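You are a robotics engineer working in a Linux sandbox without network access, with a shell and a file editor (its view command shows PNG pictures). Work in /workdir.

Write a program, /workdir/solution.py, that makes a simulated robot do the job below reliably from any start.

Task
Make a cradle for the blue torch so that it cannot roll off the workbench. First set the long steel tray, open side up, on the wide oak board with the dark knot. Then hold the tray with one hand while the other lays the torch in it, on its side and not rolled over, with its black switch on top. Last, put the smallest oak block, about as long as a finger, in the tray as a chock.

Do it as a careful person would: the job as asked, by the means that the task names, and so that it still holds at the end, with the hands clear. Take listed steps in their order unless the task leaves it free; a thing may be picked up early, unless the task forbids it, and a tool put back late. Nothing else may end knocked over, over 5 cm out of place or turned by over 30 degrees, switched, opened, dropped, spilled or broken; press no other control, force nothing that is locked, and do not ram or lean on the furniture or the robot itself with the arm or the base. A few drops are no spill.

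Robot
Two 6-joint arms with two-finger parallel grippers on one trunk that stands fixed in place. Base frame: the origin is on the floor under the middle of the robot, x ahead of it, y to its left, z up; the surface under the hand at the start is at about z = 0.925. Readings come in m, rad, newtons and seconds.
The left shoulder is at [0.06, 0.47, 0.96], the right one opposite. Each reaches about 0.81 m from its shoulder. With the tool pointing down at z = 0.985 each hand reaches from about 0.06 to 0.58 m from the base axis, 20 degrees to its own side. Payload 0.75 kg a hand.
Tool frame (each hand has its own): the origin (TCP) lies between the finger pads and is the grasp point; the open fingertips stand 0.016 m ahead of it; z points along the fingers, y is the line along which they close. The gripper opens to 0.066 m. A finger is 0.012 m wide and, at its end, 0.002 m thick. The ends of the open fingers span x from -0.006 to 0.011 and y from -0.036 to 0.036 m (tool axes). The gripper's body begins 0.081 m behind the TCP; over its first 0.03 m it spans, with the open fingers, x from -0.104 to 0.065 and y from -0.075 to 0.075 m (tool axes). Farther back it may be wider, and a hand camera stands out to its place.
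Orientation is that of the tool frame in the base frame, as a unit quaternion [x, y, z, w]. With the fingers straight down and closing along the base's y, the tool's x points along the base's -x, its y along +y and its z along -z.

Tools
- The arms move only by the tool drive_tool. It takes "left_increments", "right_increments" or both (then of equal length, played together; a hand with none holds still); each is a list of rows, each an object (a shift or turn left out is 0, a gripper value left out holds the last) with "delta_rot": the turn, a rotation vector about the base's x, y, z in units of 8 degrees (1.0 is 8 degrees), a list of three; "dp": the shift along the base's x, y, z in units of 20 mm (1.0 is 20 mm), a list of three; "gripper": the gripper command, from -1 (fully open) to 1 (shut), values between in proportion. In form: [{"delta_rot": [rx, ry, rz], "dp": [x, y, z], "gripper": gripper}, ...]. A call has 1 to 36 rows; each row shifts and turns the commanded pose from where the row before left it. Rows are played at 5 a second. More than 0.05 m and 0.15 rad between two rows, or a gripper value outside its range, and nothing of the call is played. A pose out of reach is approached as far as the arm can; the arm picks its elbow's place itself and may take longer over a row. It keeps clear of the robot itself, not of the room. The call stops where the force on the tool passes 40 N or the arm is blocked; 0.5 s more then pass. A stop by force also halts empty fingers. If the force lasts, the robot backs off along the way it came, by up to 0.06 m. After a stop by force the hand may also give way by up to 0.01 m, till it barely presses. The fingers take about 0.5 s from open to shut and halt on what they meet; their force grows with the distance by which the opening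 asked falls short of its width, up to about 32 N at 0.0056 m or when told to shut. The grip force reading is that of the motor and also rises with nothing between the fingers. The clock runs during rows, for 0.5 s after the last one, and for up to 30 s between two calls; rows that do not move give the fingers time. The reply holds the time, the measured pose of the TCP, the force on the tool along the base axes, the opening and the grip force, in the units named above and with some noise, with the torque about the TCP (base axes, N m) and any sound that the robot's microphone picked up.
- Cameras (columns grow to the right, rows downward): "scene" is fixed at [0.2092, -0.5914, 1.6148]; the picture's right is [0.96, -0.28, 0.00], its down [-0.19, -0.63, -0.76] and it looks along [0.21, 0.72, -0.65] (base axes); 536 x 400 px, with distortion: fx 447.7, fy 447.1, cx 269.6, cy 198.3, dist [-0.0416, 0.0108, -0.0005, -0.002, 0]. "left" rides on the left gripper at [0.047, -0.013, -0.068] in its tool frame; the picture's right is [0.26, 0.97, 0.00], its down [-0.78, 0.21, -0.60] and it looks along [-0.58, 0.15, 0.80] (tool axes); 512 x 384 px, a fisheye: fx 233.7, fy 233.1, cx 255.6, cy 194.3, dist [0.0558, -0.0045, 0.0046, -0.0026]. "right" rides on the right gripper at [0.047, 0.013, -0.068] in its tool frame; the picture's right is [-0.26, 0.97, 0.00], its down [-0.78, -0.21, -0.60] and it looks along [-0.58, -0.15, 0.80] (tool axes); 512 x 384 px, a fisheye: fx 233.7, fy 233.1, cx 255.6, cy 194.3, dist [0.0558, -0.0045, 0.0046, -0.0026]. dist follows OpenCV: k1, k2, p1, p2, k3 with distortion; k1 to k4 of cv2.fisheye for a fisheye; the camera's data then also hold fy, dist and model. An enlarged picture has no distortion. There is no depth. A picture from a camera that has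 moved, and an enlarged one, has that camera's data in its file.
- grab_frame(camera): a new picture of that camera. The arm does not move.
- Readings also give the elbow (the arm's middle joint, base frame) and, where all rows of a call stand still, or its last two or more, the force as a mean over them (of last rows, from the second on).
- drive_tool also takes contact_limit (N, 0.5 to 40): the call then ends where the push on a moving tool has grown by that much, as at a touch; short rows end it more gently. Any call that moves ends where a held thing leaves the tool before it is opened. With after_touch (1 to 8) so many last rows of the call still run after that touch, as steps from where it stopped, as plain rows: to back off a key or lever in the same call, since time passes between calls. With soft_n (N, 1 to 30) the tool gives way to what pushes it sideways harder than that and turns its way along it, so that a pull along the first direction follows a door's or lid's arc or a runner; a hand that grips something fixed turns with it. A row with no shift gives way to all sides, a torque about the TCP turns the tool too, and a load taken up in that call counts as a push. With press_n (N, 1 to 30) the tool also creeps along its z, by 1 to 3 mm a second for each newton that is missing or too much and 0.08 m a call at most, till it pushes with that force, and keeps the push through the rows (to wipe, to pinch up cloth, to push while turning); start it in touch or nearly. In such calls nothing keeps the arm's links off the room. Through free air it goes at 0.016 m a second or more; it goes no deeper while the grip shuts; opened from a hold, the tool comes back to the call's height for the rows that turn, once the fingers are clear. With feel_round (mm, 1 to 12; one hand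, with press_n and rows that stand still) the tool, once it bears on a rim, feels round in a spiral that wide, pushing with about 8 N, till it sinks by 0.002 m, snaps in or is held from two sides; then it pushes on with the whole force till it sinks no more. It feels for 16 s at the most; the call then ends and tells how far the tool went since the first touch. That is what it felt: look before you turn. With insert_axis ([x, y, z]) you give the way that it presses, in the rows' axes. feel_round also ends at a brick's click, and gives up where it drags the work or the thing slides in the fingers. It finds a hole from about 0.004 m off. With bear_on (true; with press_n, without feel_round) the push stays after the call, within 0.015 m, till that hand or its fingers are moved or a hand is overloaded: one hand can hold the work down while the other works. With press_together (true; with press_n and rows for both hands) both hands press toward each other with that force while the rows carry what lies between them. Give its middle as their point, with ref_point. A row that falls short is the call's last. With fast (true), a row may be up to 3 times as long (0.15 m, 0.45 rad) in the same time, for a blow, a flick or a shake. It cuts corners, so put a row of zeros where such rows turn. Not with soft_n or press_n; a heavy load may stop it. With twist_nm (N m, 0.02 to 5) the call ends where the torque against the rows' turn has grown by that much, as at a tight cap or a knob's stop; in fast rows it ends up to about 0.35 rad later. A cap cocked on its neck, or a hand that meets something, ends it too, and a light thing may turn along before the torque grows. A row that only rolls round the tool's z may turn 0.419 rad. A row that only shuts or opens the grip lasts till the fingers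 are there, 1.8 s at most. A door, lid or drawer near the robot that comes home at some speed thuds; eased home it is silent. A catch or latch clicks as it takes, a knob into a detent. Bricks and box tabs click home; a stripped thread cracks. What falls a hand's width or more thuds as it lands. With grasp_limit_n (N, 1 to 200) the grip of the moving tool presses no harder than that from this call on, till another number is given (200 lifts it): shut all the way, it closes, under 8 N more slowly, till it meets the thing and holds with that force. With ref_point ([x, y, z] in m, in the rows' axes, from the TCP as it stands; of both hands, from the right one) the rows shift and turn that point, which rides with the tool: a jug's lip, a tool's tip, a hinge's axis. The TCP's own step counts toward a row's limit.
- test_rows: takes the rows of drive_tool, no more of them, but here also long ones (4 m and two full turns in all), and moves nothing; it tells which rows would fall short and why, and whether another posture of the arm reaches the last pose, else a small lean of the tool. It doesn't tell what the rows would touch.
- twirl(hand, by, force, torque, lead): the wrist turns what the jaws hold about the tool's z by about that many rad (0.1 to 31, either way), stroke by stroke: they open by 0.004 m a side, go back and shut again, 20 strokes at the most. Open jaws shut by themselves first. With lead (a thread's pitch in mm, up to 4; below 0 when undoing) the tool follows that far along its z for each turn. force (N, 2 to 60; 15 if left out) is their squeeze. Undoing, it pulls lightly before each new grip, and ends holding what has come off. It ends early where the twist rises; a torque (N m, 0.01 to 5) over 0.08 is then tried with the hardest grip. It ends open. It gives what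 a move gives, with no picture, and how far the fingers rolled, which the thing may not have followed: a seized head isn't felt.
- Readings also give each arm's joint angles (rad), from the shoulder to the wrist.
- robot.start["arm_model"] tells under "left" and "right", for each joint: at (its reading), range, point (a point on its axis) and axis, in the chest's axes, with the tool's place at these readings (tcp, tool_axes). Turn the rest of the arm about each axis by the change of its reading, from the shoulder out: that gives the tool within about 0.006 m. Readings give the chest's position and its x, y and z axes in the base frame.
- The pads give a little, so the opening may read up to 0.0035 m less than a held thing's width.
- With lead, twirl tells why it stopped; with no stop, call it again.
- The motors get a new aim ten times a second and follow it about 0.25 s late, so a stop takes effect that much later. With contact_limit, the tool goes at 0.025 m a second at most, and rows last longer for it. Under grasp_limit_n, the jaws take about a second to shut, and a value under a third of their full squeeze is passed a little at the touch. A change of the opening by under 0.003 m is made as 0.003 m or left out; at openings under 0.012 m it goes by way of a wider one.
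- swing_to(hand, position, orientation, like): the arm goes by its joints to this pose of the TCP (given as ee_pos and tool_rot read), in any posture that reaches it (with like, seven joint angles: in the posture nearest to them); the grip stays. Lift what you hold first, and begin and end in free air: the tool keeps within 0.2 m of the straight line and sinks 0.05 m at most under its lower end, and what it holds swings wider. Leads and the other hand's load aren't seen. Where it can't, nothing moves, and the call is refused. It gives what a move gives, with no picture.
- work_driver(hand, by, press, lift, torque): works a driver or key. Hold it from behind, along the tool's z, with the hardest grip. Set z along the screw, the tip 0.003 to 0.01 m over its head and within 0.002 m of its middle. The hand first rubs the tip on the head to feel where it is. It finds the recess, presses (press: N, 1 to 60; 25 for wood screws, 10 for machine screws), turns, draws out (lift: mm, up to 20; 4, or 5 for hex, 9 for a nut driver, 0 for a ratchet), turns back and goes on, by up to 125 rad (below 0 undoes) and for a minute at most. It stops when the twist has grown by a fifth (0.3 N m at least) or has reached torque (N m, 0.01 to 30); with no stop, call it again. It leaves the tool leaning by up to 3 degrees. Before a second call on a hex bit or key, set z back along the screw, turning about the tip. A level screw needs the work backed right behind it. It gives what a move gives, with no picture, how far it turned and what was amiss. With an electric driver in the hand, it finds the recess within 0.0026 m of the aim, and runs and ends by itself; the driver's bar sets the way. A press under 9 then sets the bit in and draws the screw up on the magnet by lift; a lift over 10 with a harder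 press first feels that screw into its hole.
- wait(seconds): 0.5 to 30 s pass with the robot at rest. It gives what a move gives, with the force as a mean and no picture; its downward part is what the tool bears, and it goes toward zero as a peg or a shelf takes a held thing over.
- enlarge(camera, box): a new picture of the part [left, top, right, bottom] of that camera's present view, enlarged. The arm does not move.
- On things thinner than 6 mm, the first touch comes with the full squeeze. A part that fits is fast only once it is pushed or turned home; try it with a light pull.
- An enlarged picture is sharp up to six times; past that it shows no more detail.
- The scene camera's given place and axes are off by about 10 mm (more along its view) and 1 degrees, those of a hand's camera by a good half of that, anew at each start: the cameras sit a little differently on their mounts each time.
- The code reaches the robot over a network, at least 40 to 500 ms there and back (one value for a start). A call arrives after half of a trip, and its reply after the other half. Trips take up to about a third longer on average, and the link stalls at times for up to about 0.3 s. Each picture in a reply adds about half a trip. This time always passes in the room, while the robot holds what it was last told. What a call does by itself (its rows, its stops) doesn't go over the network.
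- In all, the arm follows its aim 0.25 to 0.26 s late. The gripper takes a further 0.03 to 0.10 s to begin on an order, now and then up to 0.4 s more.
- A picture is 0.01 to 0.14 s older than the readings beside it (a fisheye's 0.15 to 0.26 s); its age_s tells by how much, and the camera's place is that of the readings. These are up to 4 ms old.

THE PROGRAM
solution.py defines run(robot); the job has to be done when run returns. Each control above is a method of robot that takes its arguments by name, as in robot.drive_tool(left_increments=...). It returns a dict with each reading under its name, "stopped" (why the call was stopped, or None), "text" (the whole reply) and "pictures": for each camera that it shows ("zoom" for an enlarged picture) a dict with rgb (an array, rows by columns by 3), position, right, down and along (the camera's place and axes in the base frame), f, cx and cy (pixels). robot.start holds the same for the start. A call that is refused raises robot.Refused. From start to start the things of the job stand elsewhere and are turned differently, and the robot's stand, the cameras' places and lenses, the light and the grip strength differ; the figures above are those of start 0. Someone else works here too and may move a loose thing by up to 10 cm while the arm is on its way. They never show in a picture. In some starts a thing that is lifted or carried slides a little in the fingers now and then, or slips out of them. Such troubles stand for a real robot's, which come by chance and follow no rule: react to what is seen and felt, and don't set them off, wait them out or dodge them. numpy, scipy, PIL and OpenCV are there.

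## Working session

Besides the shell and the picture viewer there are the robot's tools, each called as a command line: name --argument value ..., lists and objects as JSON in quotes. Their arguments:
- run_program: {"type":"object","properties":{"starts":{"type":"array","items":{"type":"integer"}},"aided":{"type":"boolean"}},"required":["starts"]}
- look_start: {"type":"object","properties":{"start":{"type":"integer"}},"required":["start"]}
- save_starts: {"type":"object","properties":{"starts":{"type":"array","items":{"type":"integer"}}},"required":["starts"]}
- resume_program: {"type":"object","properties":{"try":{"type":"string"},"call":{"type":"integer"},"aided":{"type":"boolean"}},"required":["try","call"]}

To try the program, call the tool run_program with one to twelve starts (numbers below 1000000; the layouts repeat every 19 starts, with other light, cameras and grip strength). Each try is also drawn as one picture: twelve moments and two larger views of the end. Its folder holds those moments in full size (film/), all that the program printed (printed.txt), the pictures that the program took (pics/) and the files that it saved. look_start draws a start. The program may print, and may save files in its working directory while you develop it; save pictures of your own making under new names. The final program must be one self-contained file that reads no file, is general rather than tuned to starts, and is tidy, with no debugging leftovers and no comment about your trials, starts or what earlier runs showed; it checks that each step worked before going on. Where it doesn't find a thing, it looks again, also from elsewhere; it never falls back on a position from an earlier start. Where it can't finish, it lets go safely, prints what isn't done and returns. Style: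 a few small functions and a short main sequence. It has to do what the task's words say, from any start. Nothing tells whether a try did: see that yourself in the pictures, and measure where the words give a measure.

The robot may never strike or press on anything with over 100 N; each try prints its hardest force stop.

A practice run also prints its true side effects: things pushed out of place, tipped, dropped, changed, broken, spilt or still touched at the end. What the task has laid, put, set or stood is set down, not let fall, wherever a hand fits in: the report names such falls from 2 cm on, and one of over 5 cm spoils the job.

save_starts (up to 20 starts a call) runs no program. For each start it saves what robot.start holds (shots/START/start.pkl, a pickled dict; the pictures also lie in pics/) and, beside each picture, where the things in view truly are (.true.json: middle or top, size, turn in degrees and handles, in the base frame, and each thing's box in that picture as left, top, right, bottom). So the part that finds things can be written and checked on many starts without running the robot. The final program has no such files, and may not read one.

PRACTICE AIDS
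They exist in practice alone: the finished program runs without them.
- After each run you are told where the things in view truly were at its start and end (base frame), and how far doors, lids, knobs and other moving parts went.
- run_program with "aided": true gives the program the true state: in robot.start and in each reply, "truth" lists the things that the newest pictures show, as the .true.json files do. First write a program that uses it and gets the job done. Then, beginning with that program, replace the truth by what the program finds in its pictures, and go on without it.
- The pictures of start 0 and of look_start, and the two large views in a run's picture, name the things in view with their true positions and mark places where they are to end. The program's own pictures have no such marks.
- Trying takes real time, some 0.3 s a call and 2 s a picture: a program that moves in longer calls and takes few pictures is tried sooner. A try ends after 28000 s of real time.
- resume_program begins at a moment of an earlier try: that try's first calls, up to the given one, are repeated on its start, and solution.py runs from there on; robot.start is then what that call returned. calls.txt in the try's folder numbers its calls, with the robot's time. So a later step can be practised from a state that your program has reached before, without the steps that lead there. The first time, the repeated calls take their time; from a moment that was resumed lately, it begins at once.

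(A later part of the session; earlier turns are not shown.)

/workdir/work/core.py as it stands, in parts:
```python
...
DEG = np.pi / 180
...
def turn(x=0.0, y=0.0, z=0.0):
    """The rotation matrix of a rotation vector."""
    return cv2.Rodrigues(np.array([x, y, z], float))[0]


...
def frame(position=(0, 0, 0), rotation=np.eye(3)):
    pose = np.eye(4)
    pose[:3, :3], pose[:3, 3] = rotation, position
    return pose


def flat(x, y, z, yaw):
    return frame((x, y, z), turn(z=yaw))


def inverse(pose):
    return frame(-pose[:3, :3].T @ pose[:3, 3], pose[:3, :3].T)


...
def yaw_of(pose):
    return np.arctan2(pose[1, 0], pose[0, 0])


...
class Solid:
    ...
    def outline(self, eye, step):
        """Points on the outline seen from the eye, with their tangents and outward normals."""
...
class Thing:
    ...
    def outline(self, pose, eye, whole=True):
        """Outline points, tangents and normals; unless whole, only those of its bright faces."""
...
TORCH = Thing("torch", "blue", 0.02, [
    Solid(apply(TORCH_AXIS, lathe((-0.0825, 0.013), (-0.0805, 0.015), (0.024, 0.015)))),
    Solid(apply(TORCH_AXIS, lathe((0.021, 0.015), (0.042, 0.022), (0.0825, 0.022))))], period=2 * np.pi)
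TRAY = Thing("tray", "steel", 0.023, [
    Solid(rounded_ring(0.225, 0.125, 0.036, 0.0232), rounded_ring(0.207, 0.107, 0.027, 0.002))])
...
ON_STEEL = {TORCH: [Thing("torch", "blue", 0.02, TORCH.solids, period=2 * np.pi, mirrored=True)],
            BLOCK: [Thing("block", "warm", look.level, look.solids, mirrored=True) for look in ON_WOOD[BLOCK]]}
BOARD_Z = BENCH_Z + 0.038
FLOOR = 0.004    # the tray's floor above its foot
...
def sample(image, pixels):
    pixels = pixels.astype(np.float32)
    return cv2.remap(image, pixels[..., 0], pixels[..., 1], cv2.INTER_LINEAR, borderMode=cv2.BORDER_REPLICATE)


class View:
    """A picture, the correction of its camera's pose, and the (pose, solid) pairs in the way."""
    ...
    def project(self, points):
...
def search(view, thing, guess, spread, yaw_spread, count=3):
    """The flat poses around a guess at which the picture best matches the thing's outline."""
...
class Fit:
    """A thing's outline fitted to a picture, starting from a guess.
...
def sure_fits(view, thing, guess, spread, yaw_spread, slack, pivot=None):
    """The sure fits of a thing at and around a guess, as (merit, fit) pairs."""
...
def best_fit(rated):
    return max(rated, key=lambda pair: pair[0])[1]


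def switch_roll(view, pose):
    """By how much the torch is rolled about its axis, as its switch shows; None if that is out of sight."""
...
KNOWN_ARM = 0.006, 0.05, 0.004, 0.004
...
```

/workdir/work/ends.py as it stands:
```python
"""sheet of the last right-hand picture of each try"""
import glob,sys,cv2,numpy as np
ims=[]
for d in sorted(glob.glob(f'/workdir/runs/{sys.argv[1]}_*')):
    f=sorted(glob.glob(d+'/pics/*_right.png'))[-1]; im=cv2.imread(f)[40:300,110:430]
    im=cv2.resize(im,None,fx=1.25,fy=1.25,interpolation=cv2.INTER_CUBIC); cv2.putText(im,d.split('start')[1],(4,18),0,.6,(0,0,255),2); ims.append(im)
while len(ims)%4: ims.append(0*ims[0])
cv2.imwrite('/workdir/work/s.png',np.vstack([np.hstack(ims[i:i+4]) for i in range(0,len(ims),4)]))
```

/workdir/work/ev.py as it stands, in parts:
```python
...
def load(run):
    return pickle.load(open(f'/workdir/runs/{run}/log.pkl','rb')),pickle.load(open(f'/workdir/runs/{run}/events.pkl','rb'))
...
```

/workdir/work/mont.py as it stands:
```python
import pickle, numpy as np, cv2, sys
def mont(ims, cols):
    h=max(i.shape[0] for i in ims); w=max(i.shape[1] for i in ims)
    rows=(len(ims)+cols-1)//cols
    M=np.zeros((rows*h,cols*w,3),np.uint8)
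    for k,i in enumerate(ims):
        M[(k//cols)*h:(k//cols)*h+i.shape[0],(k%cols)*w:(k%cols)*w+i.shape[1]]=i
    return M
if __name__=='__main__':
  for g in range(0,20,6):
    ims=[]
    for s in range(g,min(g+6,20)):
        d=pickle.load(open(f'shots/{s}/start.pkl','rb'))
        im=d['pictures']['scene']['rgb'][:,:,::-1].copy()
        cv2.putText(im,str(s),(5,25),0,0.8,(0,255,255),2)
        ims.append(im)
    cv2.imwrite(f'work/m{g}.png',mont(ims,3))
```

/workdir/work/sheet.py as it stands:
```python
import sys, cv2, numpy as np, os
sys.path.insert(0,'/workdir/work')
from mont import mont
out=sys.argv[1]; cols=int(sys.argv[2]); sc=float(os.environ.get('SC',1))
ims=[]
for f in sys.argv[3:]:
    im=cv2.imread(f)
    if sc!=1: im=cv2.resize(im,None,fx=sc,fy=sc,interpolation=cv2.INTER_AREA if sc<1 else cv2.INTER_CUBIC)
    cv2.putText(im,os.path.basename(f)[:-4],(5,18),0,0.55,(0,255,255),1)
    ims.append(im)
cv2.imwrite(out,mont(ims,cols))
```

run_program --starts '[112,113,114,115,116,117,118,119,120,121,122,123]'

```text
start 112: the program ran to its end; ended at 260 s after 115 calls; force stops 0; side effects: none; picture: runs/040_start112/film.png
truly, at the start (base frame, m): magnetic parts tray middle [0.521, 0.298, 0.937], turned -90.0 degrees; thick oak sample middle [0.53, 0.096, 0.944], turned -90.0 degrees; torch middle [0.408, -0.088, 0.947], turned 141.0 degrees; magnet tray top [0.521, 0.298, 0.929], turned -90.0 degrees; oak scrap middle [0.571, -0.167, 0.935], turned -134.0 degrees
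truly, at the end (base frame, m): magnetic parts tray middle [0.511, 0.084, 0.975], turned -61.0 degrees; thick oak sample middle [0.53, 0.096, 0.944], turned -90.0 degrees; torch middle [0.514, 0.059, 0.989], turned 31.0 degrees; magnet tray top [0.511, 0.084, 0.967], turned -61.0 degrees; oak scrap middle [0.46, 0.08, 0.977], turned -151.0 degrees; orbital sander middle [0.586, 0.541, 0.995], turned 50.0 degrees; box of wood screws middle [0.465, 0.626, 0.951], turned -90.0 degrees

start 113: the program ran to its end; ended at 307 s after 172 calls; force stops 0; side effects: none; picture: runs/040_start113/film.png
truly, at the start (base frame, m): magnetic parts tray middle [0.521, 0.248, 0.937], turned -90.0 degrees; thick oak sample middle [0.478, 0.049, 0.944], turned -103.0 degrees; torch middle [0.421, -0.226, 0.947], turned 3.0 degrees; magnet tray top [0.521, 0.248, 0.929], turned -90.0 degrees; oak scrap middle [0.594, -0.112, 0.935], turned 114.0 degrees; box of wood screws middle [0.465, 0.576, 0.951], turned -90.0 degrees; long oak offcut middle [0.593, 0.733, 0.944], turned -104.0 degrees; orbital sander middle [0.586, 0.491, 0.995], turned 50.0 degrees
truly, at the end (base frame, m): magnetic parts tray middle [0.477, 0.052, 0.975], turned -51.0 degrees; thick oak sample middle [0.478, 0.049, 0.944], turned -103.0 degrees; torch middle [0.489, 0.036, 0.989], turned 42.0 degrees; magnet tray top [0.477, 0.052, 0.967], turned -51.0 degrees; oak scrap middle [0.43, 0.051, 0.977], turned -139.0 degrees; orbital sander middle [0.586, 0.491, 0.995], turned 50.0 degrees; box of wood screws middle [0.465, 0.576, 0.951], turned -90.0 degrees
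Trying again: the tray does not hang as it should.

start 114: the program ran to its end; ended at 241 s after 136 calls; force stops 0; side effects: none; picture: runs/040_start114/film.png
truly, at the start (base frame, m): magnetic parts tray middle [0.521, 0.148, 0.937], turned -90.0 degrees; thick oak sample middle [0.477, -0.034, 0.944], turned -94.0 degrees; torch middle [0.374, -0.212, 0.947], turned -150.0 degrees; magnet tray top [0.521, 0.148, 0.929], turned -90.0 degrees; oak scrap middle [0.556, -0.22, 0.935], turned -77.0 degrees; box of wood screws middle [0.465, 0.476, 0.951], turned -90.0 degrees; long oak offcut middle [0.592, 0.633, 0.944], turned -104.0 degrees; orbital sander middle [0.586, 0.391, 0.995], turned 50.0 degrees
truly, at the end (base frame, m): magnetic parts tray middle [0.466, -0.028, 0.975], turned -40.0 degrees; thick oak sample middle [0.477, -0.034, 0.944], turned -94.0 degrees; torch middle [0.487, -0.043, 0.989], turned 52.0 degrees; magnet tray top [0.466, -0.028, 0.967], turned -40.0 degrees; oak scrap middle [0.427, -0.048, 0.977], turned -130.0 degrees; box of wood screws middle [0.465, 0.476, 0.951], turned -90.0 degrees; orbital sander middle [0.586, 0.391, 0.995], turned 50.0 degrees

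start 115: the program ran to its end; ended at 249 s after 139 calls; force stops 0; side effects: none; picture: runs/040_start115/film.png
truly, at the start (base frame, m): magnetic parts tray middle [0.571, 0.298, 0.937], turned -90.0 degrees; thick oak sample middle [0.51, 0.068, 0.944], turned 94.0 degrees; torch middle [0.436, -0.185, 0.947], turned 120.0 degrees; magnet tray top [0.571, 0.298, 0.929], turned -90.0 degrees; oak scrap middle [0.606, -0.176, 0.935], turned 106.0 degrees; box of wood screws middle [0.515, 0.626, 0.951], turned -90.0 degrees; orbital sander middle [0.636, 0.541, 0.995], turned 50.0 degrees
truly, at the end (base frame, m): magnetic parts tray middle [0.496, 0.063, 0.975], turned -51.0 degrees; thick oak sample middle [0.51, 0.068, 0.944], turned 94.0 degrees; torch middle [0.508, 0.044, 0.989], turned 42.0 degrees; magnet tray top [0.496, 0.063, 0.967], turned -51.0 degrees; oak scrap middle [0.446, 0.058, 0.977], turned -140.0 degrees; orbital sander middle [0.636, 0.541, 0.995], turned 50.0 degrees; box of wood screws middle [0.515, 0.626, 0.951], turned -90.0 degrees

start 116: the program ran to its end; ended at 369 s after 210 calls; force stops 0; side effects: none; picture: runs/040_start116/film.png
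truly, at the start (base frame, m): magnetic parts tray middle [0.521, 0.148, 0.937], turned -90.0 degrees; thick oak sample middle [0.419, -0.037, 0.944], turned 3.0 degrees; torch middle [0.365, -0.317, 0.947], turned -20.0 degrees; magnet tray top [0.521, 0.148, 0.929], turned -90.0 degrees; oak scrap middle [0.584, -0.166, 0.935], turned -144.0 degrees; box of wood screws middle [0.465, 0.476, 0.951], turned -90.0 degrees; long oak offcut middle [0.593, 0.633, 0.944], turned -104.0 degrees; orbital sander middle [0.586, 0.391, 0.995], turned 50.0 degrees
truly, at the end (base frame, m): magnetic parts tray middle [0.417, -0.02, 0.975], turned -41.0 degrees; thick oak sample middle [0.419, -0.037, 0.944], turned 3.0 degrees; torch middle [0.43, -0.035, 0.989], turned 52.0 degrees; magnet tray top [0.417, -0.02, 0.967], turned -41.0 degrees; oak scrap middle [0.366, -0.036, 0.977], turned -130.0 degrees; box of wood screws middle [0.465, 0.476, 0.951], turned -90.0 degrees; orbital sander middle [0.586, 0.391, 0.995], turned 50.0 degrees
Trying again: the tray slipped out of the fingers.
Trying again: the torch slipped out of the fingers.

start 117: the program ran to its end; ended at 340 s after 187 calls; force stops 0; side effects: none; picture: runs/040_start117/film.png
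truly, at the start (base frame, m): magnetic parts tray middle [0.521, 0.248, 0.937], turned -90.0 degrees; thick oak sample middle [0.485, 0.065, 0.944], turned 90.0 degrees; torch middle [0.378, -0.247, 0.947], turned 25.0 degrees; magnet tray top [0.521, 0.248, 0.929], turned -90.0 degrees; oak scrap middle [0.469, -0.101, 0.935], turned 61.0 degrees; box of wood screws middle [0.465, 0.576, 0.951], turned -90.0 degrees; long oak offcut middle [0.593, 0.733, 0.944], turned -104.0 degrees; orbital sander middle [0.586, 0.491, 0.995], turned 50.0 degrees
truly, at the end (base frame, m): magnetic parts tray middle [0.477, 0.06, 0.975], turned -50.0 degrees; thick oak sample middle [0.485, 0.065, 0.944], turned 90.0 degrees; torch middle [0.468, 0.04, 0.989], turned 43.0 degrees; magnet tray top [0.477, 0.06, 0.967], turned -50.0 degrees; oak scrap middle [0.42, 0.054, 0.977], turned 40.0 degrees; orbital sander middle [0.586, 0.491, 0.995], turned 50.0 degrees; box of wood screws middle [0.465, 0.576, 0.951], turned -90.0 degrees
Trying again: the tray does not hang as it should.
Trying again: the torch slipped out of the fingers.

start 118: the program ran to its end; ended at 219 s after 110 calls; force stops 0; side effects: none; picture: runs/040_start118/film.png
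truly, at the start (base frame, m): magnetic parts tray middle [0.521, 0.248, 0.937], turned -90.0 degrees; thick oak sample middle [0.449, 0.06, 0.944], turned 82.0 degrees; torch middle [0.405, -0.176, 0.947], turned -104.0 degrees; magnet tray top [0.521, 0.248, 0.929], turned -90.0 degrees; oak scrap middle [0.65, -0.211, 0.935], turned -5.0 degrees; orbital sander middle [0.586, 0.491, 0.995], turned 50.0 degrees; wood router middle [0.744, 0.164, 1.039], turned -70.0 degrees
truly, at the end (base frame, m): magnetic parts tray middle [0.45, 0.058, 0.975], turned -51.0 degrees; thick oak sample middle [0.449, 0.06, 0.944], turned 82.0 degrees; torch middle [0.46, 0.039, 0.989], turned 41.0 degrees; magnet tray top [0.45, 0.058, 0.967], turned -51.0 degrees; oak scrap middle [0.402, 0.055, 0.977], turned 39.0 degrees; orbital sander middle [0.586, 0.491, 0.995], turned 50.0 degrees; box of wood screws middle [0.465, 0.576, 0.951], turned -90.0 degrees

start 119: the program ran to its end; ended at 212 s after 108 calls; force stops 0; side effects: none; picture: runs/040_start119/film.png
truly, at the start (base frame, m): magnetic parts tray middle [0.571, 0.248, 0.937], turned -90.0 degrees; thick oak sample middle [0.45, 0.046, 0.944], turned 74.0 degrees; torch middle [0.511, -0.217, 0.947], turned -55.0 degrees; magnet tray top [0.571, 0.248, 0.929], turned -90.0 degrees; oak scrap middle [0.623, -0.274, 0.935], turned -26.0 degrees; box of wood screws middle [0.515, 0.576, 0.951], turned -90.0 degrees; orbital sander middle [0.636, 0.491, 0.995], turned 50.0 degrees; long oak offcut middle [0.642, 0.733, 0.944], turned -104.0 degrees
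truly, at the end (base frame, m): magnetic parts tray middle [0.449, 0.04, 0.975], turned -48.0 degrees; thick oak sample middle [0.45, 0.046, 0.944], turned 74.0 degrees; torch middle [0.461, 0.015, 0.989], turned 44.0 degrees; magnet tray top [0.449, 0.04, 0.967], turned -48.0 degrees; oak scrap middle [0.404, 0.021, 0.977], turned 42.0 degrees; orbital sander middle [0.636, 0.491, 0.995], turned 50.0 degrees; box of wood screws middle [0.515, 0.576, 0.951], turned -90.0 degrees

start 120: the program ran to its end; ended at 373 s after 184 calls; force stops 0; side effects: none; picture: runs/040_start120/film.png
truly, at the start (base frame, m): magnetic parts tray middle [0.521, 0.248, 0.937], turned -90.0 degrees; thick oak sample middle [0.514, 0.068, 0.944], turned -178.0 degrees; torch middle [0.374, -0.066, 0.947], turned -73.0 degrees; magnet tray top [0.521, 0.248, 0.929], turned -90.0 degrees; oak scrap middle [0.636, -0.269, 0.935], turned -4.0 degrees; orbital sander middle [0.586, 0.491, 0.995], turned 50.0 degrees
truly, at the end (base frame, m): magnetic parts tray middle [0.507, 0.049, 0.975], turned -40.0 degrees; thick oak sample middle [0.514, 0.057, 0.944], turned -179.0 degrees; torch middle [0.52, 0.033, 0.989], turned 53.0 degrees; magnet tray top [0.507, 0.049, 0.967], turned -40.0 degrees; oak scrap middle [0.466, 0.037, 0.977], turned 51.0 degrees; orbital sander middle [0.586, 0.491, 0.995], turned 50.0 degrees; box of wood screws middle [0.465, 0.576, 0.951], turned -90.0 degrees
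Trying again: the tray slipped out of the fingers.
Trying again: the torch is not where it was.

start 121: the program ran to its end; ended at 276 s after 138 calls; force stops 0; side effects: none; picture: runs/040_start121/film.png
truly, at the start (base frame, m): magnetic parts tray middle [0.521, 0.248, 0.937], turned -90.0 degrees; thick oak sample middle [0.484, 0.036, 0.944], turned -99.0 degrees; torch middle [0.349, -0.125, 0.947], turned 12.0 degrees; magnet tray top [0.521, 0.248, 0.929], turned -90.0 degrees; oak scrap middle [0.522, -0.174, 0.935], turned -168.0 degrees; box of wood screws middle [0.465, 0.576, 0.951], turned -90.0 degrees; long oak offcut middle [0.592, 0.733, 0.944], turned -104.0 degrees; orbital sander middle [0.586, 0.491, 0.995], turned 50.0 degrees
truly, at the end (base frame, m): magnetic parts tray middle [0.483, 0.035, 0.975], turned -49.0 degrees; thick oak sample middle [0.484, 0.036, 0.944], turned -99.0 degrees; torch middle [0.492, 0.016, 0.989], turned 43.0 degrees; magnet tray top [0.483, 0.035, 0.967], turned -49.0 degrees; oak scrap middle [0.435, 0.029, 0.977], turned -139.0 degrees; orbital sander middle [0.586, 0.491, 0.995], turned 50.0 degrees; box of wood screws middle [0.465, 0.576, 0.951], turned -90.0 degrees
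Trying again: the right hand missed the block.

start 122: the program ran to its end; ended at 274 s after 137 calls; force stops 0; side effects: none; picture: runs/040_start122/film.png
truly, at the start (base frame, m): magnetic parts tray middle [0.521, 0.198, 0.937], turned -90.0 degrees; thick oak sample middle [0.461, -0.012, 0.944], turned -75.0 degrees; torch middle [0.49, -0.296, 0.947], turned -17.0 degrees; magnet tray top [0.521, 0.198, 0.929], turned -90.0 degrees; oak scrap middle [0.532, -0.166, 0.935], turned 72.0 degrees; box of wood screws middle [0.465, 0.526, 0.951], turned -90.0 degrees; long oak offcut middle [0.593, 0.683, 0.944], turned -104.0 degrees; orbital sander middle [0.586, 0.441, 0.995], turned 50.0 degrees
truly, at the end (base frame, m): magnetic parts tray middle [0.464, -0.014, 0.975], turned -40.0 degrees; thick oak sample middle [0.461, -0.012, 0.944], turned -75.0 degrees; torch middle [0.474, -0.028, 0.989], turned 53.0 degrees; magnet tray top [0.464, -0.014, 0.967], turned -40.0 degrees; oak scrap middle [0.415, -0.025, 0.977], turned 50.0 degrees; orbital sander middle [0.586, 0.441, 0.995], turned 50.0 degrees; box of wood screws middle [0.465, 0.526, 0.951], turned -90.0 degrees
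Trying again: the torch is not where it was.

start 123: the program ran to its end; ended at 241 s after 113 calls; force stops 0; side effects: none; picture: runs/040_start123/film.png
truly, at the start (base frame, m): magnetic parts tray middle [0.521, 0.198, 0.937], turned -90.0 degrees; thick oak sample middle [0.483, 0.025, 0.944], turned -80.0 degrees; torch middle [0.404, -0.284, 0.947], turned -9.0 degrees; magnet tray top [0.521, 0.198, 0.929], turned -90.0 degrees; oak scrap middle [0.563, -0.186, 0.935], turned -108.0 degrees; box of wood screws middle [0.465, 0.526, 0.951], turned -90.0 degrees; long oak offcut middle [0.592, 0.683, 0.944], turned -104.0 degrees; orbital sander middle [0.586, 0.441, 0.995], turned 50.0 degrees
truly, at the end (base frame, m): magnetic parts tray middle [0.481, 0.022, 0.975], turned -49.0 degrees; thick oak sample middle [0.483, 0.025, 0.944], turned -80.0 degrees; torch middle [0.495, 0.002, 0.989], turned 43.0 degrees; magnet tray top [0.481, 0.022, 0.967], turned -49.0 degrees; oak scrap middle [0.44, 0.012, 0.977], turned -139.0 degrees; orbital sander middle [0.586, 0.441, 0.995], turned 50.0 degrees; box of wood screws middle [0.465, 0.526, 0.951], turned -90.0 degrees
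```

```bash
cd /workdir
python3 work/ends.py 040 && cp work/s.png work/s_ends.png; for s in 113 116 117 121; do echo "== $s"; ls runs/040_start$s/pics/*.png | xargs -n1 basename | sed 's/.png//;s/_left/l/;s/_right/r/' | tr '\n' ' '; echo; done
```

```text
== 113
000l 000r 000_scene 003l 004l 006l 009l 012r 013r 015r 016l 018r 022l 024l 036r 059l 062r 066l 068l 079r 088r 090r 095r 097r 105l 109l 122r 143r 146r 150r 152r 160r 170r 173r 176r 187r 199r 202r 
== 116
000l 000r 000_scene 003l 004l 006l 009l 012r 013r 014r 017l 018r 022l 024l 048l 051r 055l 057l 072r 086r 088r 093r 095r 103l 106l 129r 131r 135r 137r 145r 156r 160r 162r 170l 173l 184r 200r 202r 206r 209r 228r 242r 
== 117
000l 000r 000_scene 003l 004l 007l 009l 012r 013r 017r 019l 020r 025l 027l 039r 061l 064r 068l 070l 081r 090r 092r 097r 099r 107l 111l 136r 138r 141r 144r 152l 155l 168r 182r 184r 188r 190r 200r 216r 219r 
== 121
000l 000r 000_scene 003l 004l 005l 008l 011r 012r 013r 016l 017r 021l 023l 036r 043r 046r 051r 054r 063l 065l 079r 107r 109r 113r 115r 132r 134r 138r 141r 151r 166r 
```

View /workdir/work/s_ends.png

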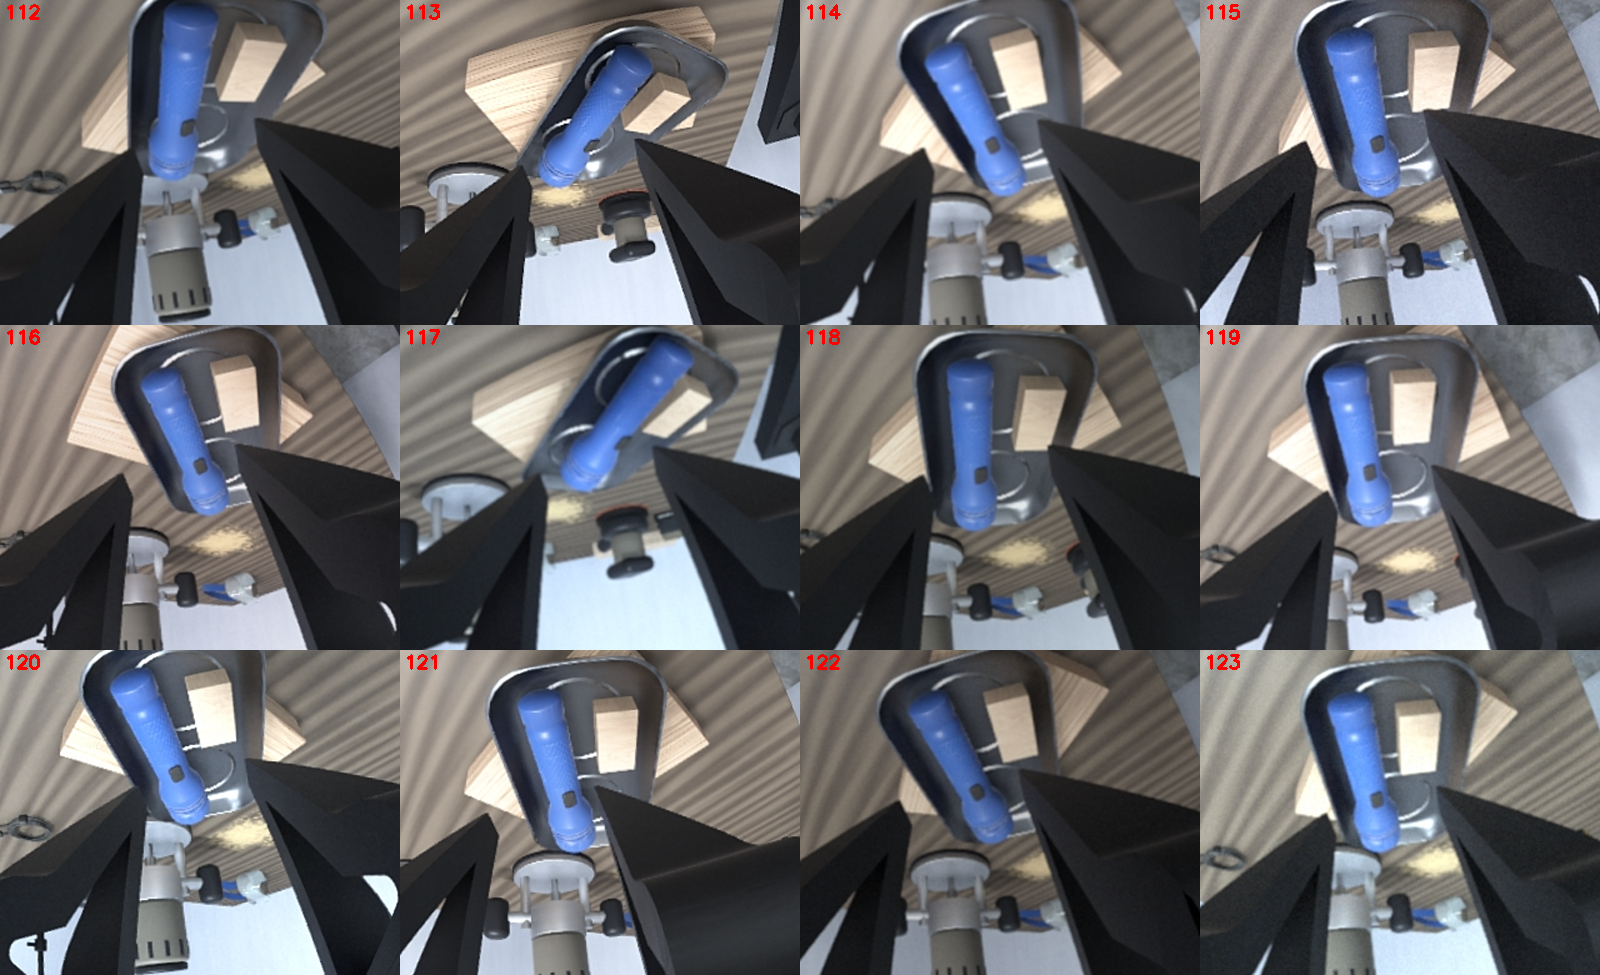

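```bash
cd /workdir && A=runs/040_start113/pics; B=runs/040_start117/pics; C=runs/040_start121/pics; SC=0.78 python3 work/sheet.py work/s.png 4 $A/199_right.png $B/216_right.png $A/036_right.png $B/039_right.png $A/079_right.png $B/081_right.png $C/115_right.png $C/134_right.png
```

```text
(no output)
```

View /workdir/work/s.png

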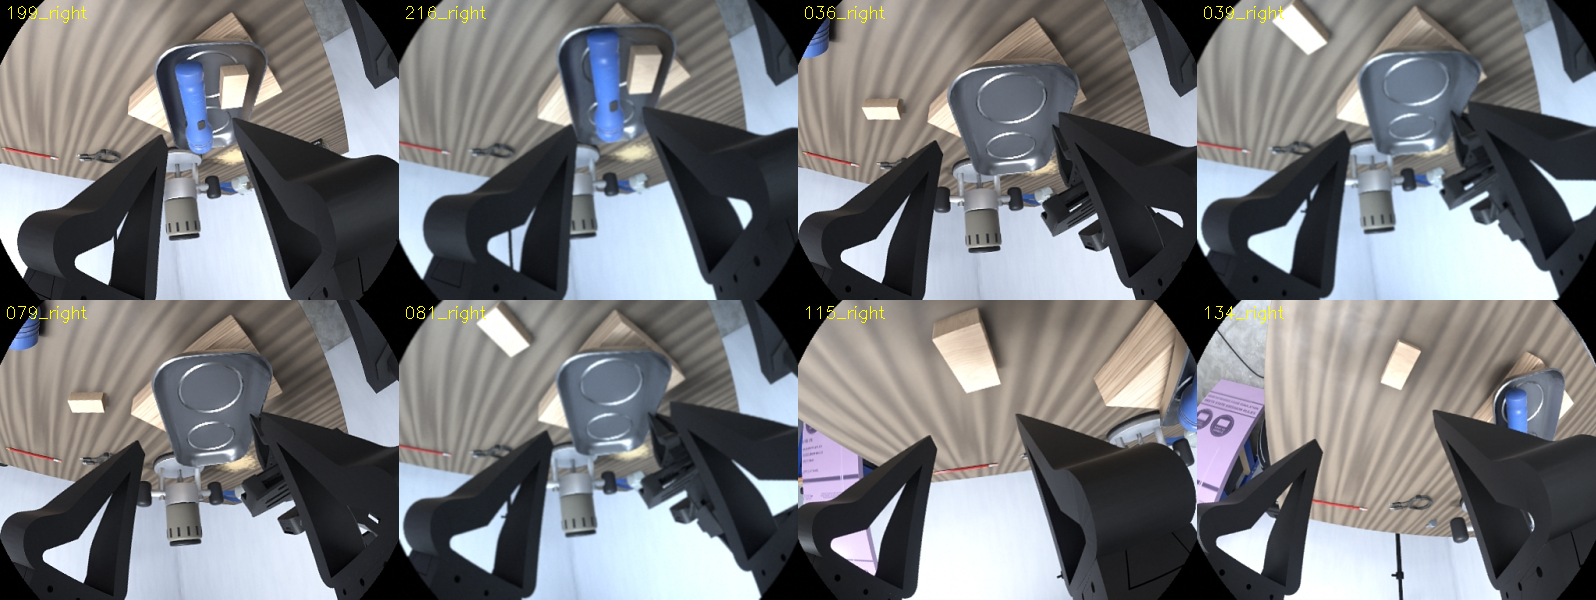

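```bash
cd /workdir/work && cat > meas.py <<'EOF'
import json,sys,glob
from core import *
np.set_printoptions(precision=3,suppress=True)
def pic(f):
    d=json.load(open(f+'.json')); d['rgb']=cv2.imread(f+'.png')[...,::-1].copy(); return d
def free(p,thing,guess,spread=.05,ys=.3):
    v=View(p); r=sure_fits(v,thing,guess,spread,ys,(0.02,0.1,0.02,0.08),v.eye) 
    return v,(best_fit(r) if r else None)
for run,n,t in [('117',182,(.468,.040,43)),('117',216,(.468,.040,43)),('117',219,(.468,.040,43)),('113',199,(.489,.036,42)),('113',202,(.489,.036,42)),('118',None,(.46,.039,41))]:
    f=f'/workdir/runs/040_start{run}/pics/{n}_right' if n else sorted(glob.glob(f'/workdir/runs/040_start{run}/pics/*_right.png'))[-1][:-4]
    p=pic(f); v=View(p)
    # the tray fixes the camera's tilt
    tr={'117':(.477,.06,40),'113':(.477,.052,39),'118':(.45,.058,39)}[run]
    v,ft=free(p,TRAY,flat(tr[0],tr[1],BOARD_Z,tr[2]*DEG))
    if ft is None: print(run,n,'no tray'); continue
    corr=flat(tr[0],tr[1],BOARD_Z,tr[2]*DEG)@inverse(ft.skew@ft.pose); v=View(p,corr)
    fit=Fit(v,ON_STEEL[TORCH][0],flat(t[0],t[1],BOARD_Z+FLOOR,t[2]*DEG),KNOWN_ARM,v.eye)
    r=switch_roll(v,fit.skew@fit.pose); print(run,n,'matched',round(fit.matched,2),'roll',r and round(r/DEG))
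ims=[]
for f in ['040_start117/pics/182','040_start117/pics/216','040_start113/pics/199']:
    ims.append(cv2.resize(cv2.imread(f'/workdir/runs/{f}_right.png')[20:210,180:350],None,fx=2.6,fy=2.6,interpolation=cv2.INTER_CUBIC))
cv2.imwrite('s.png',np.hstack(ims))
for run,n,b in [('113',36,(.478,.049)),('113',79,(.478,.049)),('117',39,(.485,.065)),('117',81,(.485,.065))]:
    v=View(pic(f'/workdir/runs/040_start{run}/pics/{n:03d}_right')); rs=[]
    for z in (.975,.995):
        for tl in (-.25,0,.25):
            rs+=sure_fits(v,TRAY,flat(*b,z,40*DEG)@frame(rotation=turn(y=tl)),.03,.2,(.01,.05,.015,.2))
    f=best_fit(rs); q=f.skew@f.pose; print(run,n,q[:3,3],'roll %.0f pitch %.0f'%(np.arcsin(q[2,1])/DEG,-np.arcsin(q[2,0])/DEG),round(f.matched,2))
EOF
python3 meas.py
```

```text
117 182 matched 0.97 roll -1
117 216 matched 0.97 roll -1
117 219 matched 0.93 roll 3
113 199 matched 1.0 roll -3
113 202 matched 0.91 roll 5
118 None matched 0.93 roll 0Traceback (most recent call last):
  File "/workdir/work/meas.py", line 28, in <module>
    f=best_fit(rs); q=f.skew@f.pose; print(run,n,q[:3,3],'roll %.0f pitch %.0f'%(np.arcsin(q[2,1])/DEG,-np.arcsin(q[2,0])/DEG),round(f.matched,2))
  File "/workdir/work/core.py", line 358, in best_fit
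    return max(rated, key=lambda pair: pair[0])[1]
           ~~~^^^^^^^^^^^^^^^^^^^^^^^^^^^^^^^^^
ValueError: max() iterable argument is empty
```

View /workdir/work/s.png

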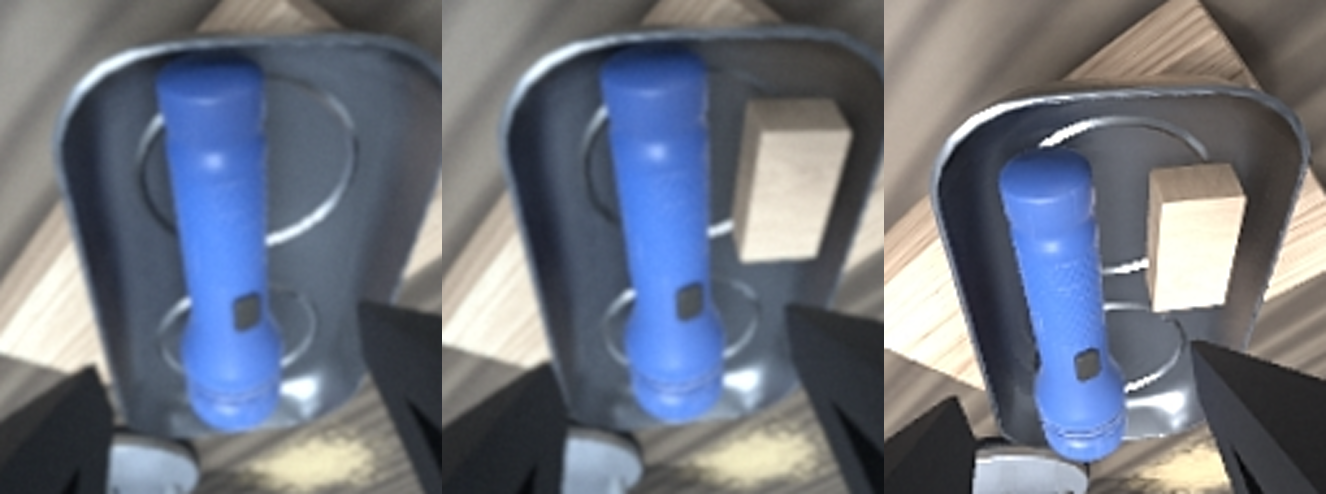

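```bash
cd /workdir/work && cat > meas2.py <<'EOF'
import json,sys,glob
from core import *
np.set_printoptions(precision=3,suppress=True)
def pic(f):
    d=json.load(open(f+'.json')); d['rgb']=cv2.imread(f+'.png')[...,::-1].copy(); return d
ims=[]
for run,n,b in [('113',36,(.478,.049)),('113',79,(.478,.049)),('117',39,(.485,.065)),('117',81,(.485,.065))]:
    p=pic(f'/workdir/runs/040_start{run}/pics/{n:03d}_right'); v=View(p); fs=[]
    dark=cv2.dilate((p['rgb'].max(2)<55).astype(np.uint8),np.ones((5,5))).astype(np.float32); s0=v.shows
    v.shows=lambda P,s0=s0,v=v,dark=dark:s0(P)&(sample(dark,v.project(P).reshape(-1,1,2) if P.ndim==2 else v.project(P)).reshape(P.shape[:-1])<.5)
    for z in (.97,.99,1.01):
        for tx in (-.25,0,.25):
            for ty in (-.25,0,.25):
                for sc,g in search(v,TRAY,flat(*b,z,40*DEG),(.04,.04),.2,1):
                    fs.append(Fit(v,TRAY,g@frame(rotation=turn(tx,ty)),(.01,.05,.015,.2)))
    f=max(fs,key=lambda f:f.matched); q=f.skew@f.pose
    print(run,n,q[:3,3],'yaw %.0f roll %.0f pitch %.0f'%(yaw_of(q)/DEG,np.arcsin(q[2,1])/DEG,-np.arcsin(q[2,0])/DEG),round(f.matched,2),round(f.support,2))
    im=p['rgb'][...,::-1].copy()
    for u in v.project(TRAY.outline(q,v.eye)[0]): cv2.circle(im,tuple(np.rint(u).astype(int)),1,(0,255,0),-1)
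    ims.append(im[20:300,130:430])
ims.append(cv2.imread('/workdir/runs/040_start117/pics/168_right.png')[0:280,60:400])
cv2.imwrite('s.png',np.hstack(ims))
EOF
python3 meas2.py
```

```text
113 36 [0.479 0.041 0.986] yaw 41 roll -6 pitch 3 0.57 0.68
113 79 [0.479 0.04  0.981] yaw 42 roll -0 pitch 3 0.63 0.8
117 39 [0.485 0.072 0.986] yaw 38 roll -1 pitch -0 0.64 0.71
117 81 [0.488 0.068 0.98 ] yaw 39 roll -3 pitch -1 0.69 0.74
```

View /workdir/work/s.png

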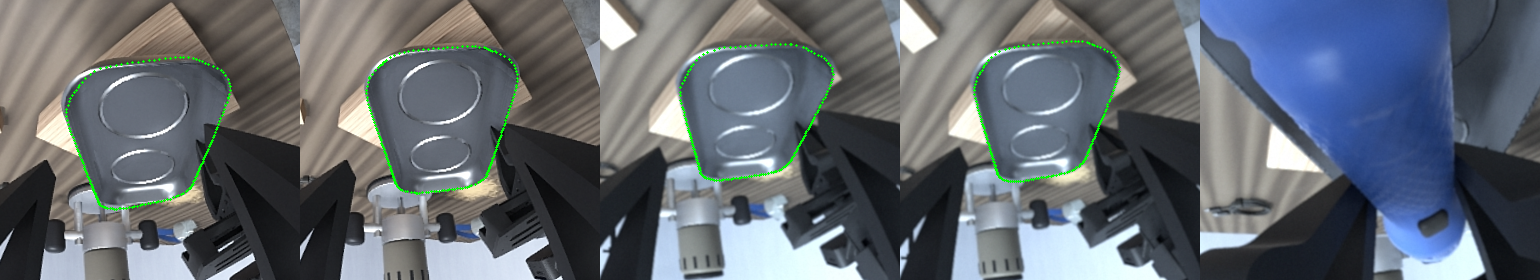

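```bash
cd /workdir && echo "in-air tray support:"; cat runs/03[145789]_*/trace.txt | grep "r aslant tray" | grep -o " s[01]\.[0-9]*" | sort | tr -d 's\n'; echo; cat runs/03[145789]_*/trace.txt | grep -c "r aslant tray NO"; for w in "r find tray" "l find tray" "r find board" "l find board" "r find torch" "r find block"; do echo "$w: n=$(cat runs/03[14589]_*/trace.txt | grep -c "$w (") lowest $(cat runs/03[14589]_*/trace.txt | grep "$w (" | grep -o " s[01]\.[0-9]*" | sort | head -12 | tr -d 's\n') NO=$(cat runs/03[1459]_*/trace.txt | grep -c "$w NO")"; done; cat runs/03[145789]_*/trace.txt | grep "still" | awk '{print $3,$4}' | sort | uniq -c
```

```text
in-air tray support:
 0.66 0.67 0.67 0.68 0.68 0.69 0.70 0.70 0.70 0.72 0.73 0.73 0.74 0.74 0.74 0.75 0.76 0.77 0.77 0.77 0.77 0.77 0.78 0.78 0.78 0.78 0.80 0.80 0.80 0.81 0.81 0.81 0.81 0.81 0.82 0.82 0.82 0.82 0.82 0.83 0.83 0.83 0.83 0.83 0.84 0.84 0.84 0.84 0.85 0.85 0.85 0.86 0.86 0.86 0.87 0.87 0.87 0.88 0.88 0.88 0.90 0.90 0.92 0.93 0.94
1
r find tray: n=236 lowest  0.71 0.71 0.72 0.73 0.73 0.75 0.75 0.75 0.76 0.76 0.76 0.77 NO=0
l find tray: n=402 lowest  0.72 0.75 0.76 0.79 0.80 0.80 0.81 0.82 0.82 0.82 0.83 0.83 NO=11
r find board: n=173 lowest  0.85 0.86 0.86 0.86 0.86 0.87 0.87 0.87 0.87 0.87 0.88 0.89 NO=0
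l find board: n=100 lowest  0.79 0.79 0.80 0.80 0.81 0.81 0.81 0.81 0.81 0.81 0.81 0.81 NO=0
r find torch: n=542 lowest  0.69 0.71 0.73 0.73 0.75 0.75 0.76 0.78 0.80 0.80 0.80 0.81 NO=10
r find block: n=286 lowest  0.67 0.68 0.68 0.69 0.70 0.70 0.70 0.71 0.71 0.71 0.71 0.71 NO=8
    371 board True
      1 tray False
     55 tray True
```

```bash
cd /workdir && ls && cmp solution.py work/final_040.py && echo same && wc -l solution.py && grep -n "sure" solution.py
```

```text
__pycache__
pics
runs
shots
solution.py
src
start0
work
same
1134 solution.py
324:        self.pose, self.skew, self.matched, self.support, self.sure = guess, np.eye(4), 0.0, 0.0, False
344:        self.sure = self.matched > (0.15 if thing is TRAY else 0.25) and self.support > 0.66 and self.strain < 4
347:def sure_fits(view, thing, guess, spread, yaw_spread, slack, pivot=None):
348:    """The sure fits of a thing at and around a guess, as (merit, fit) pairs."""
354:            for score, fit in fits if fit.sure]
496:        """Play rows and let the arm settle. A stop makes the measured poses the commanded ones."""
669:                fits = sure_fits(view, look, levelled(guess, level), spread, yaw_spread, slack, self.pose[:3, 3])
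682:                 for pair in sure_fits(view, look, guess, spread, yaw_spread, ASLANT)]
```

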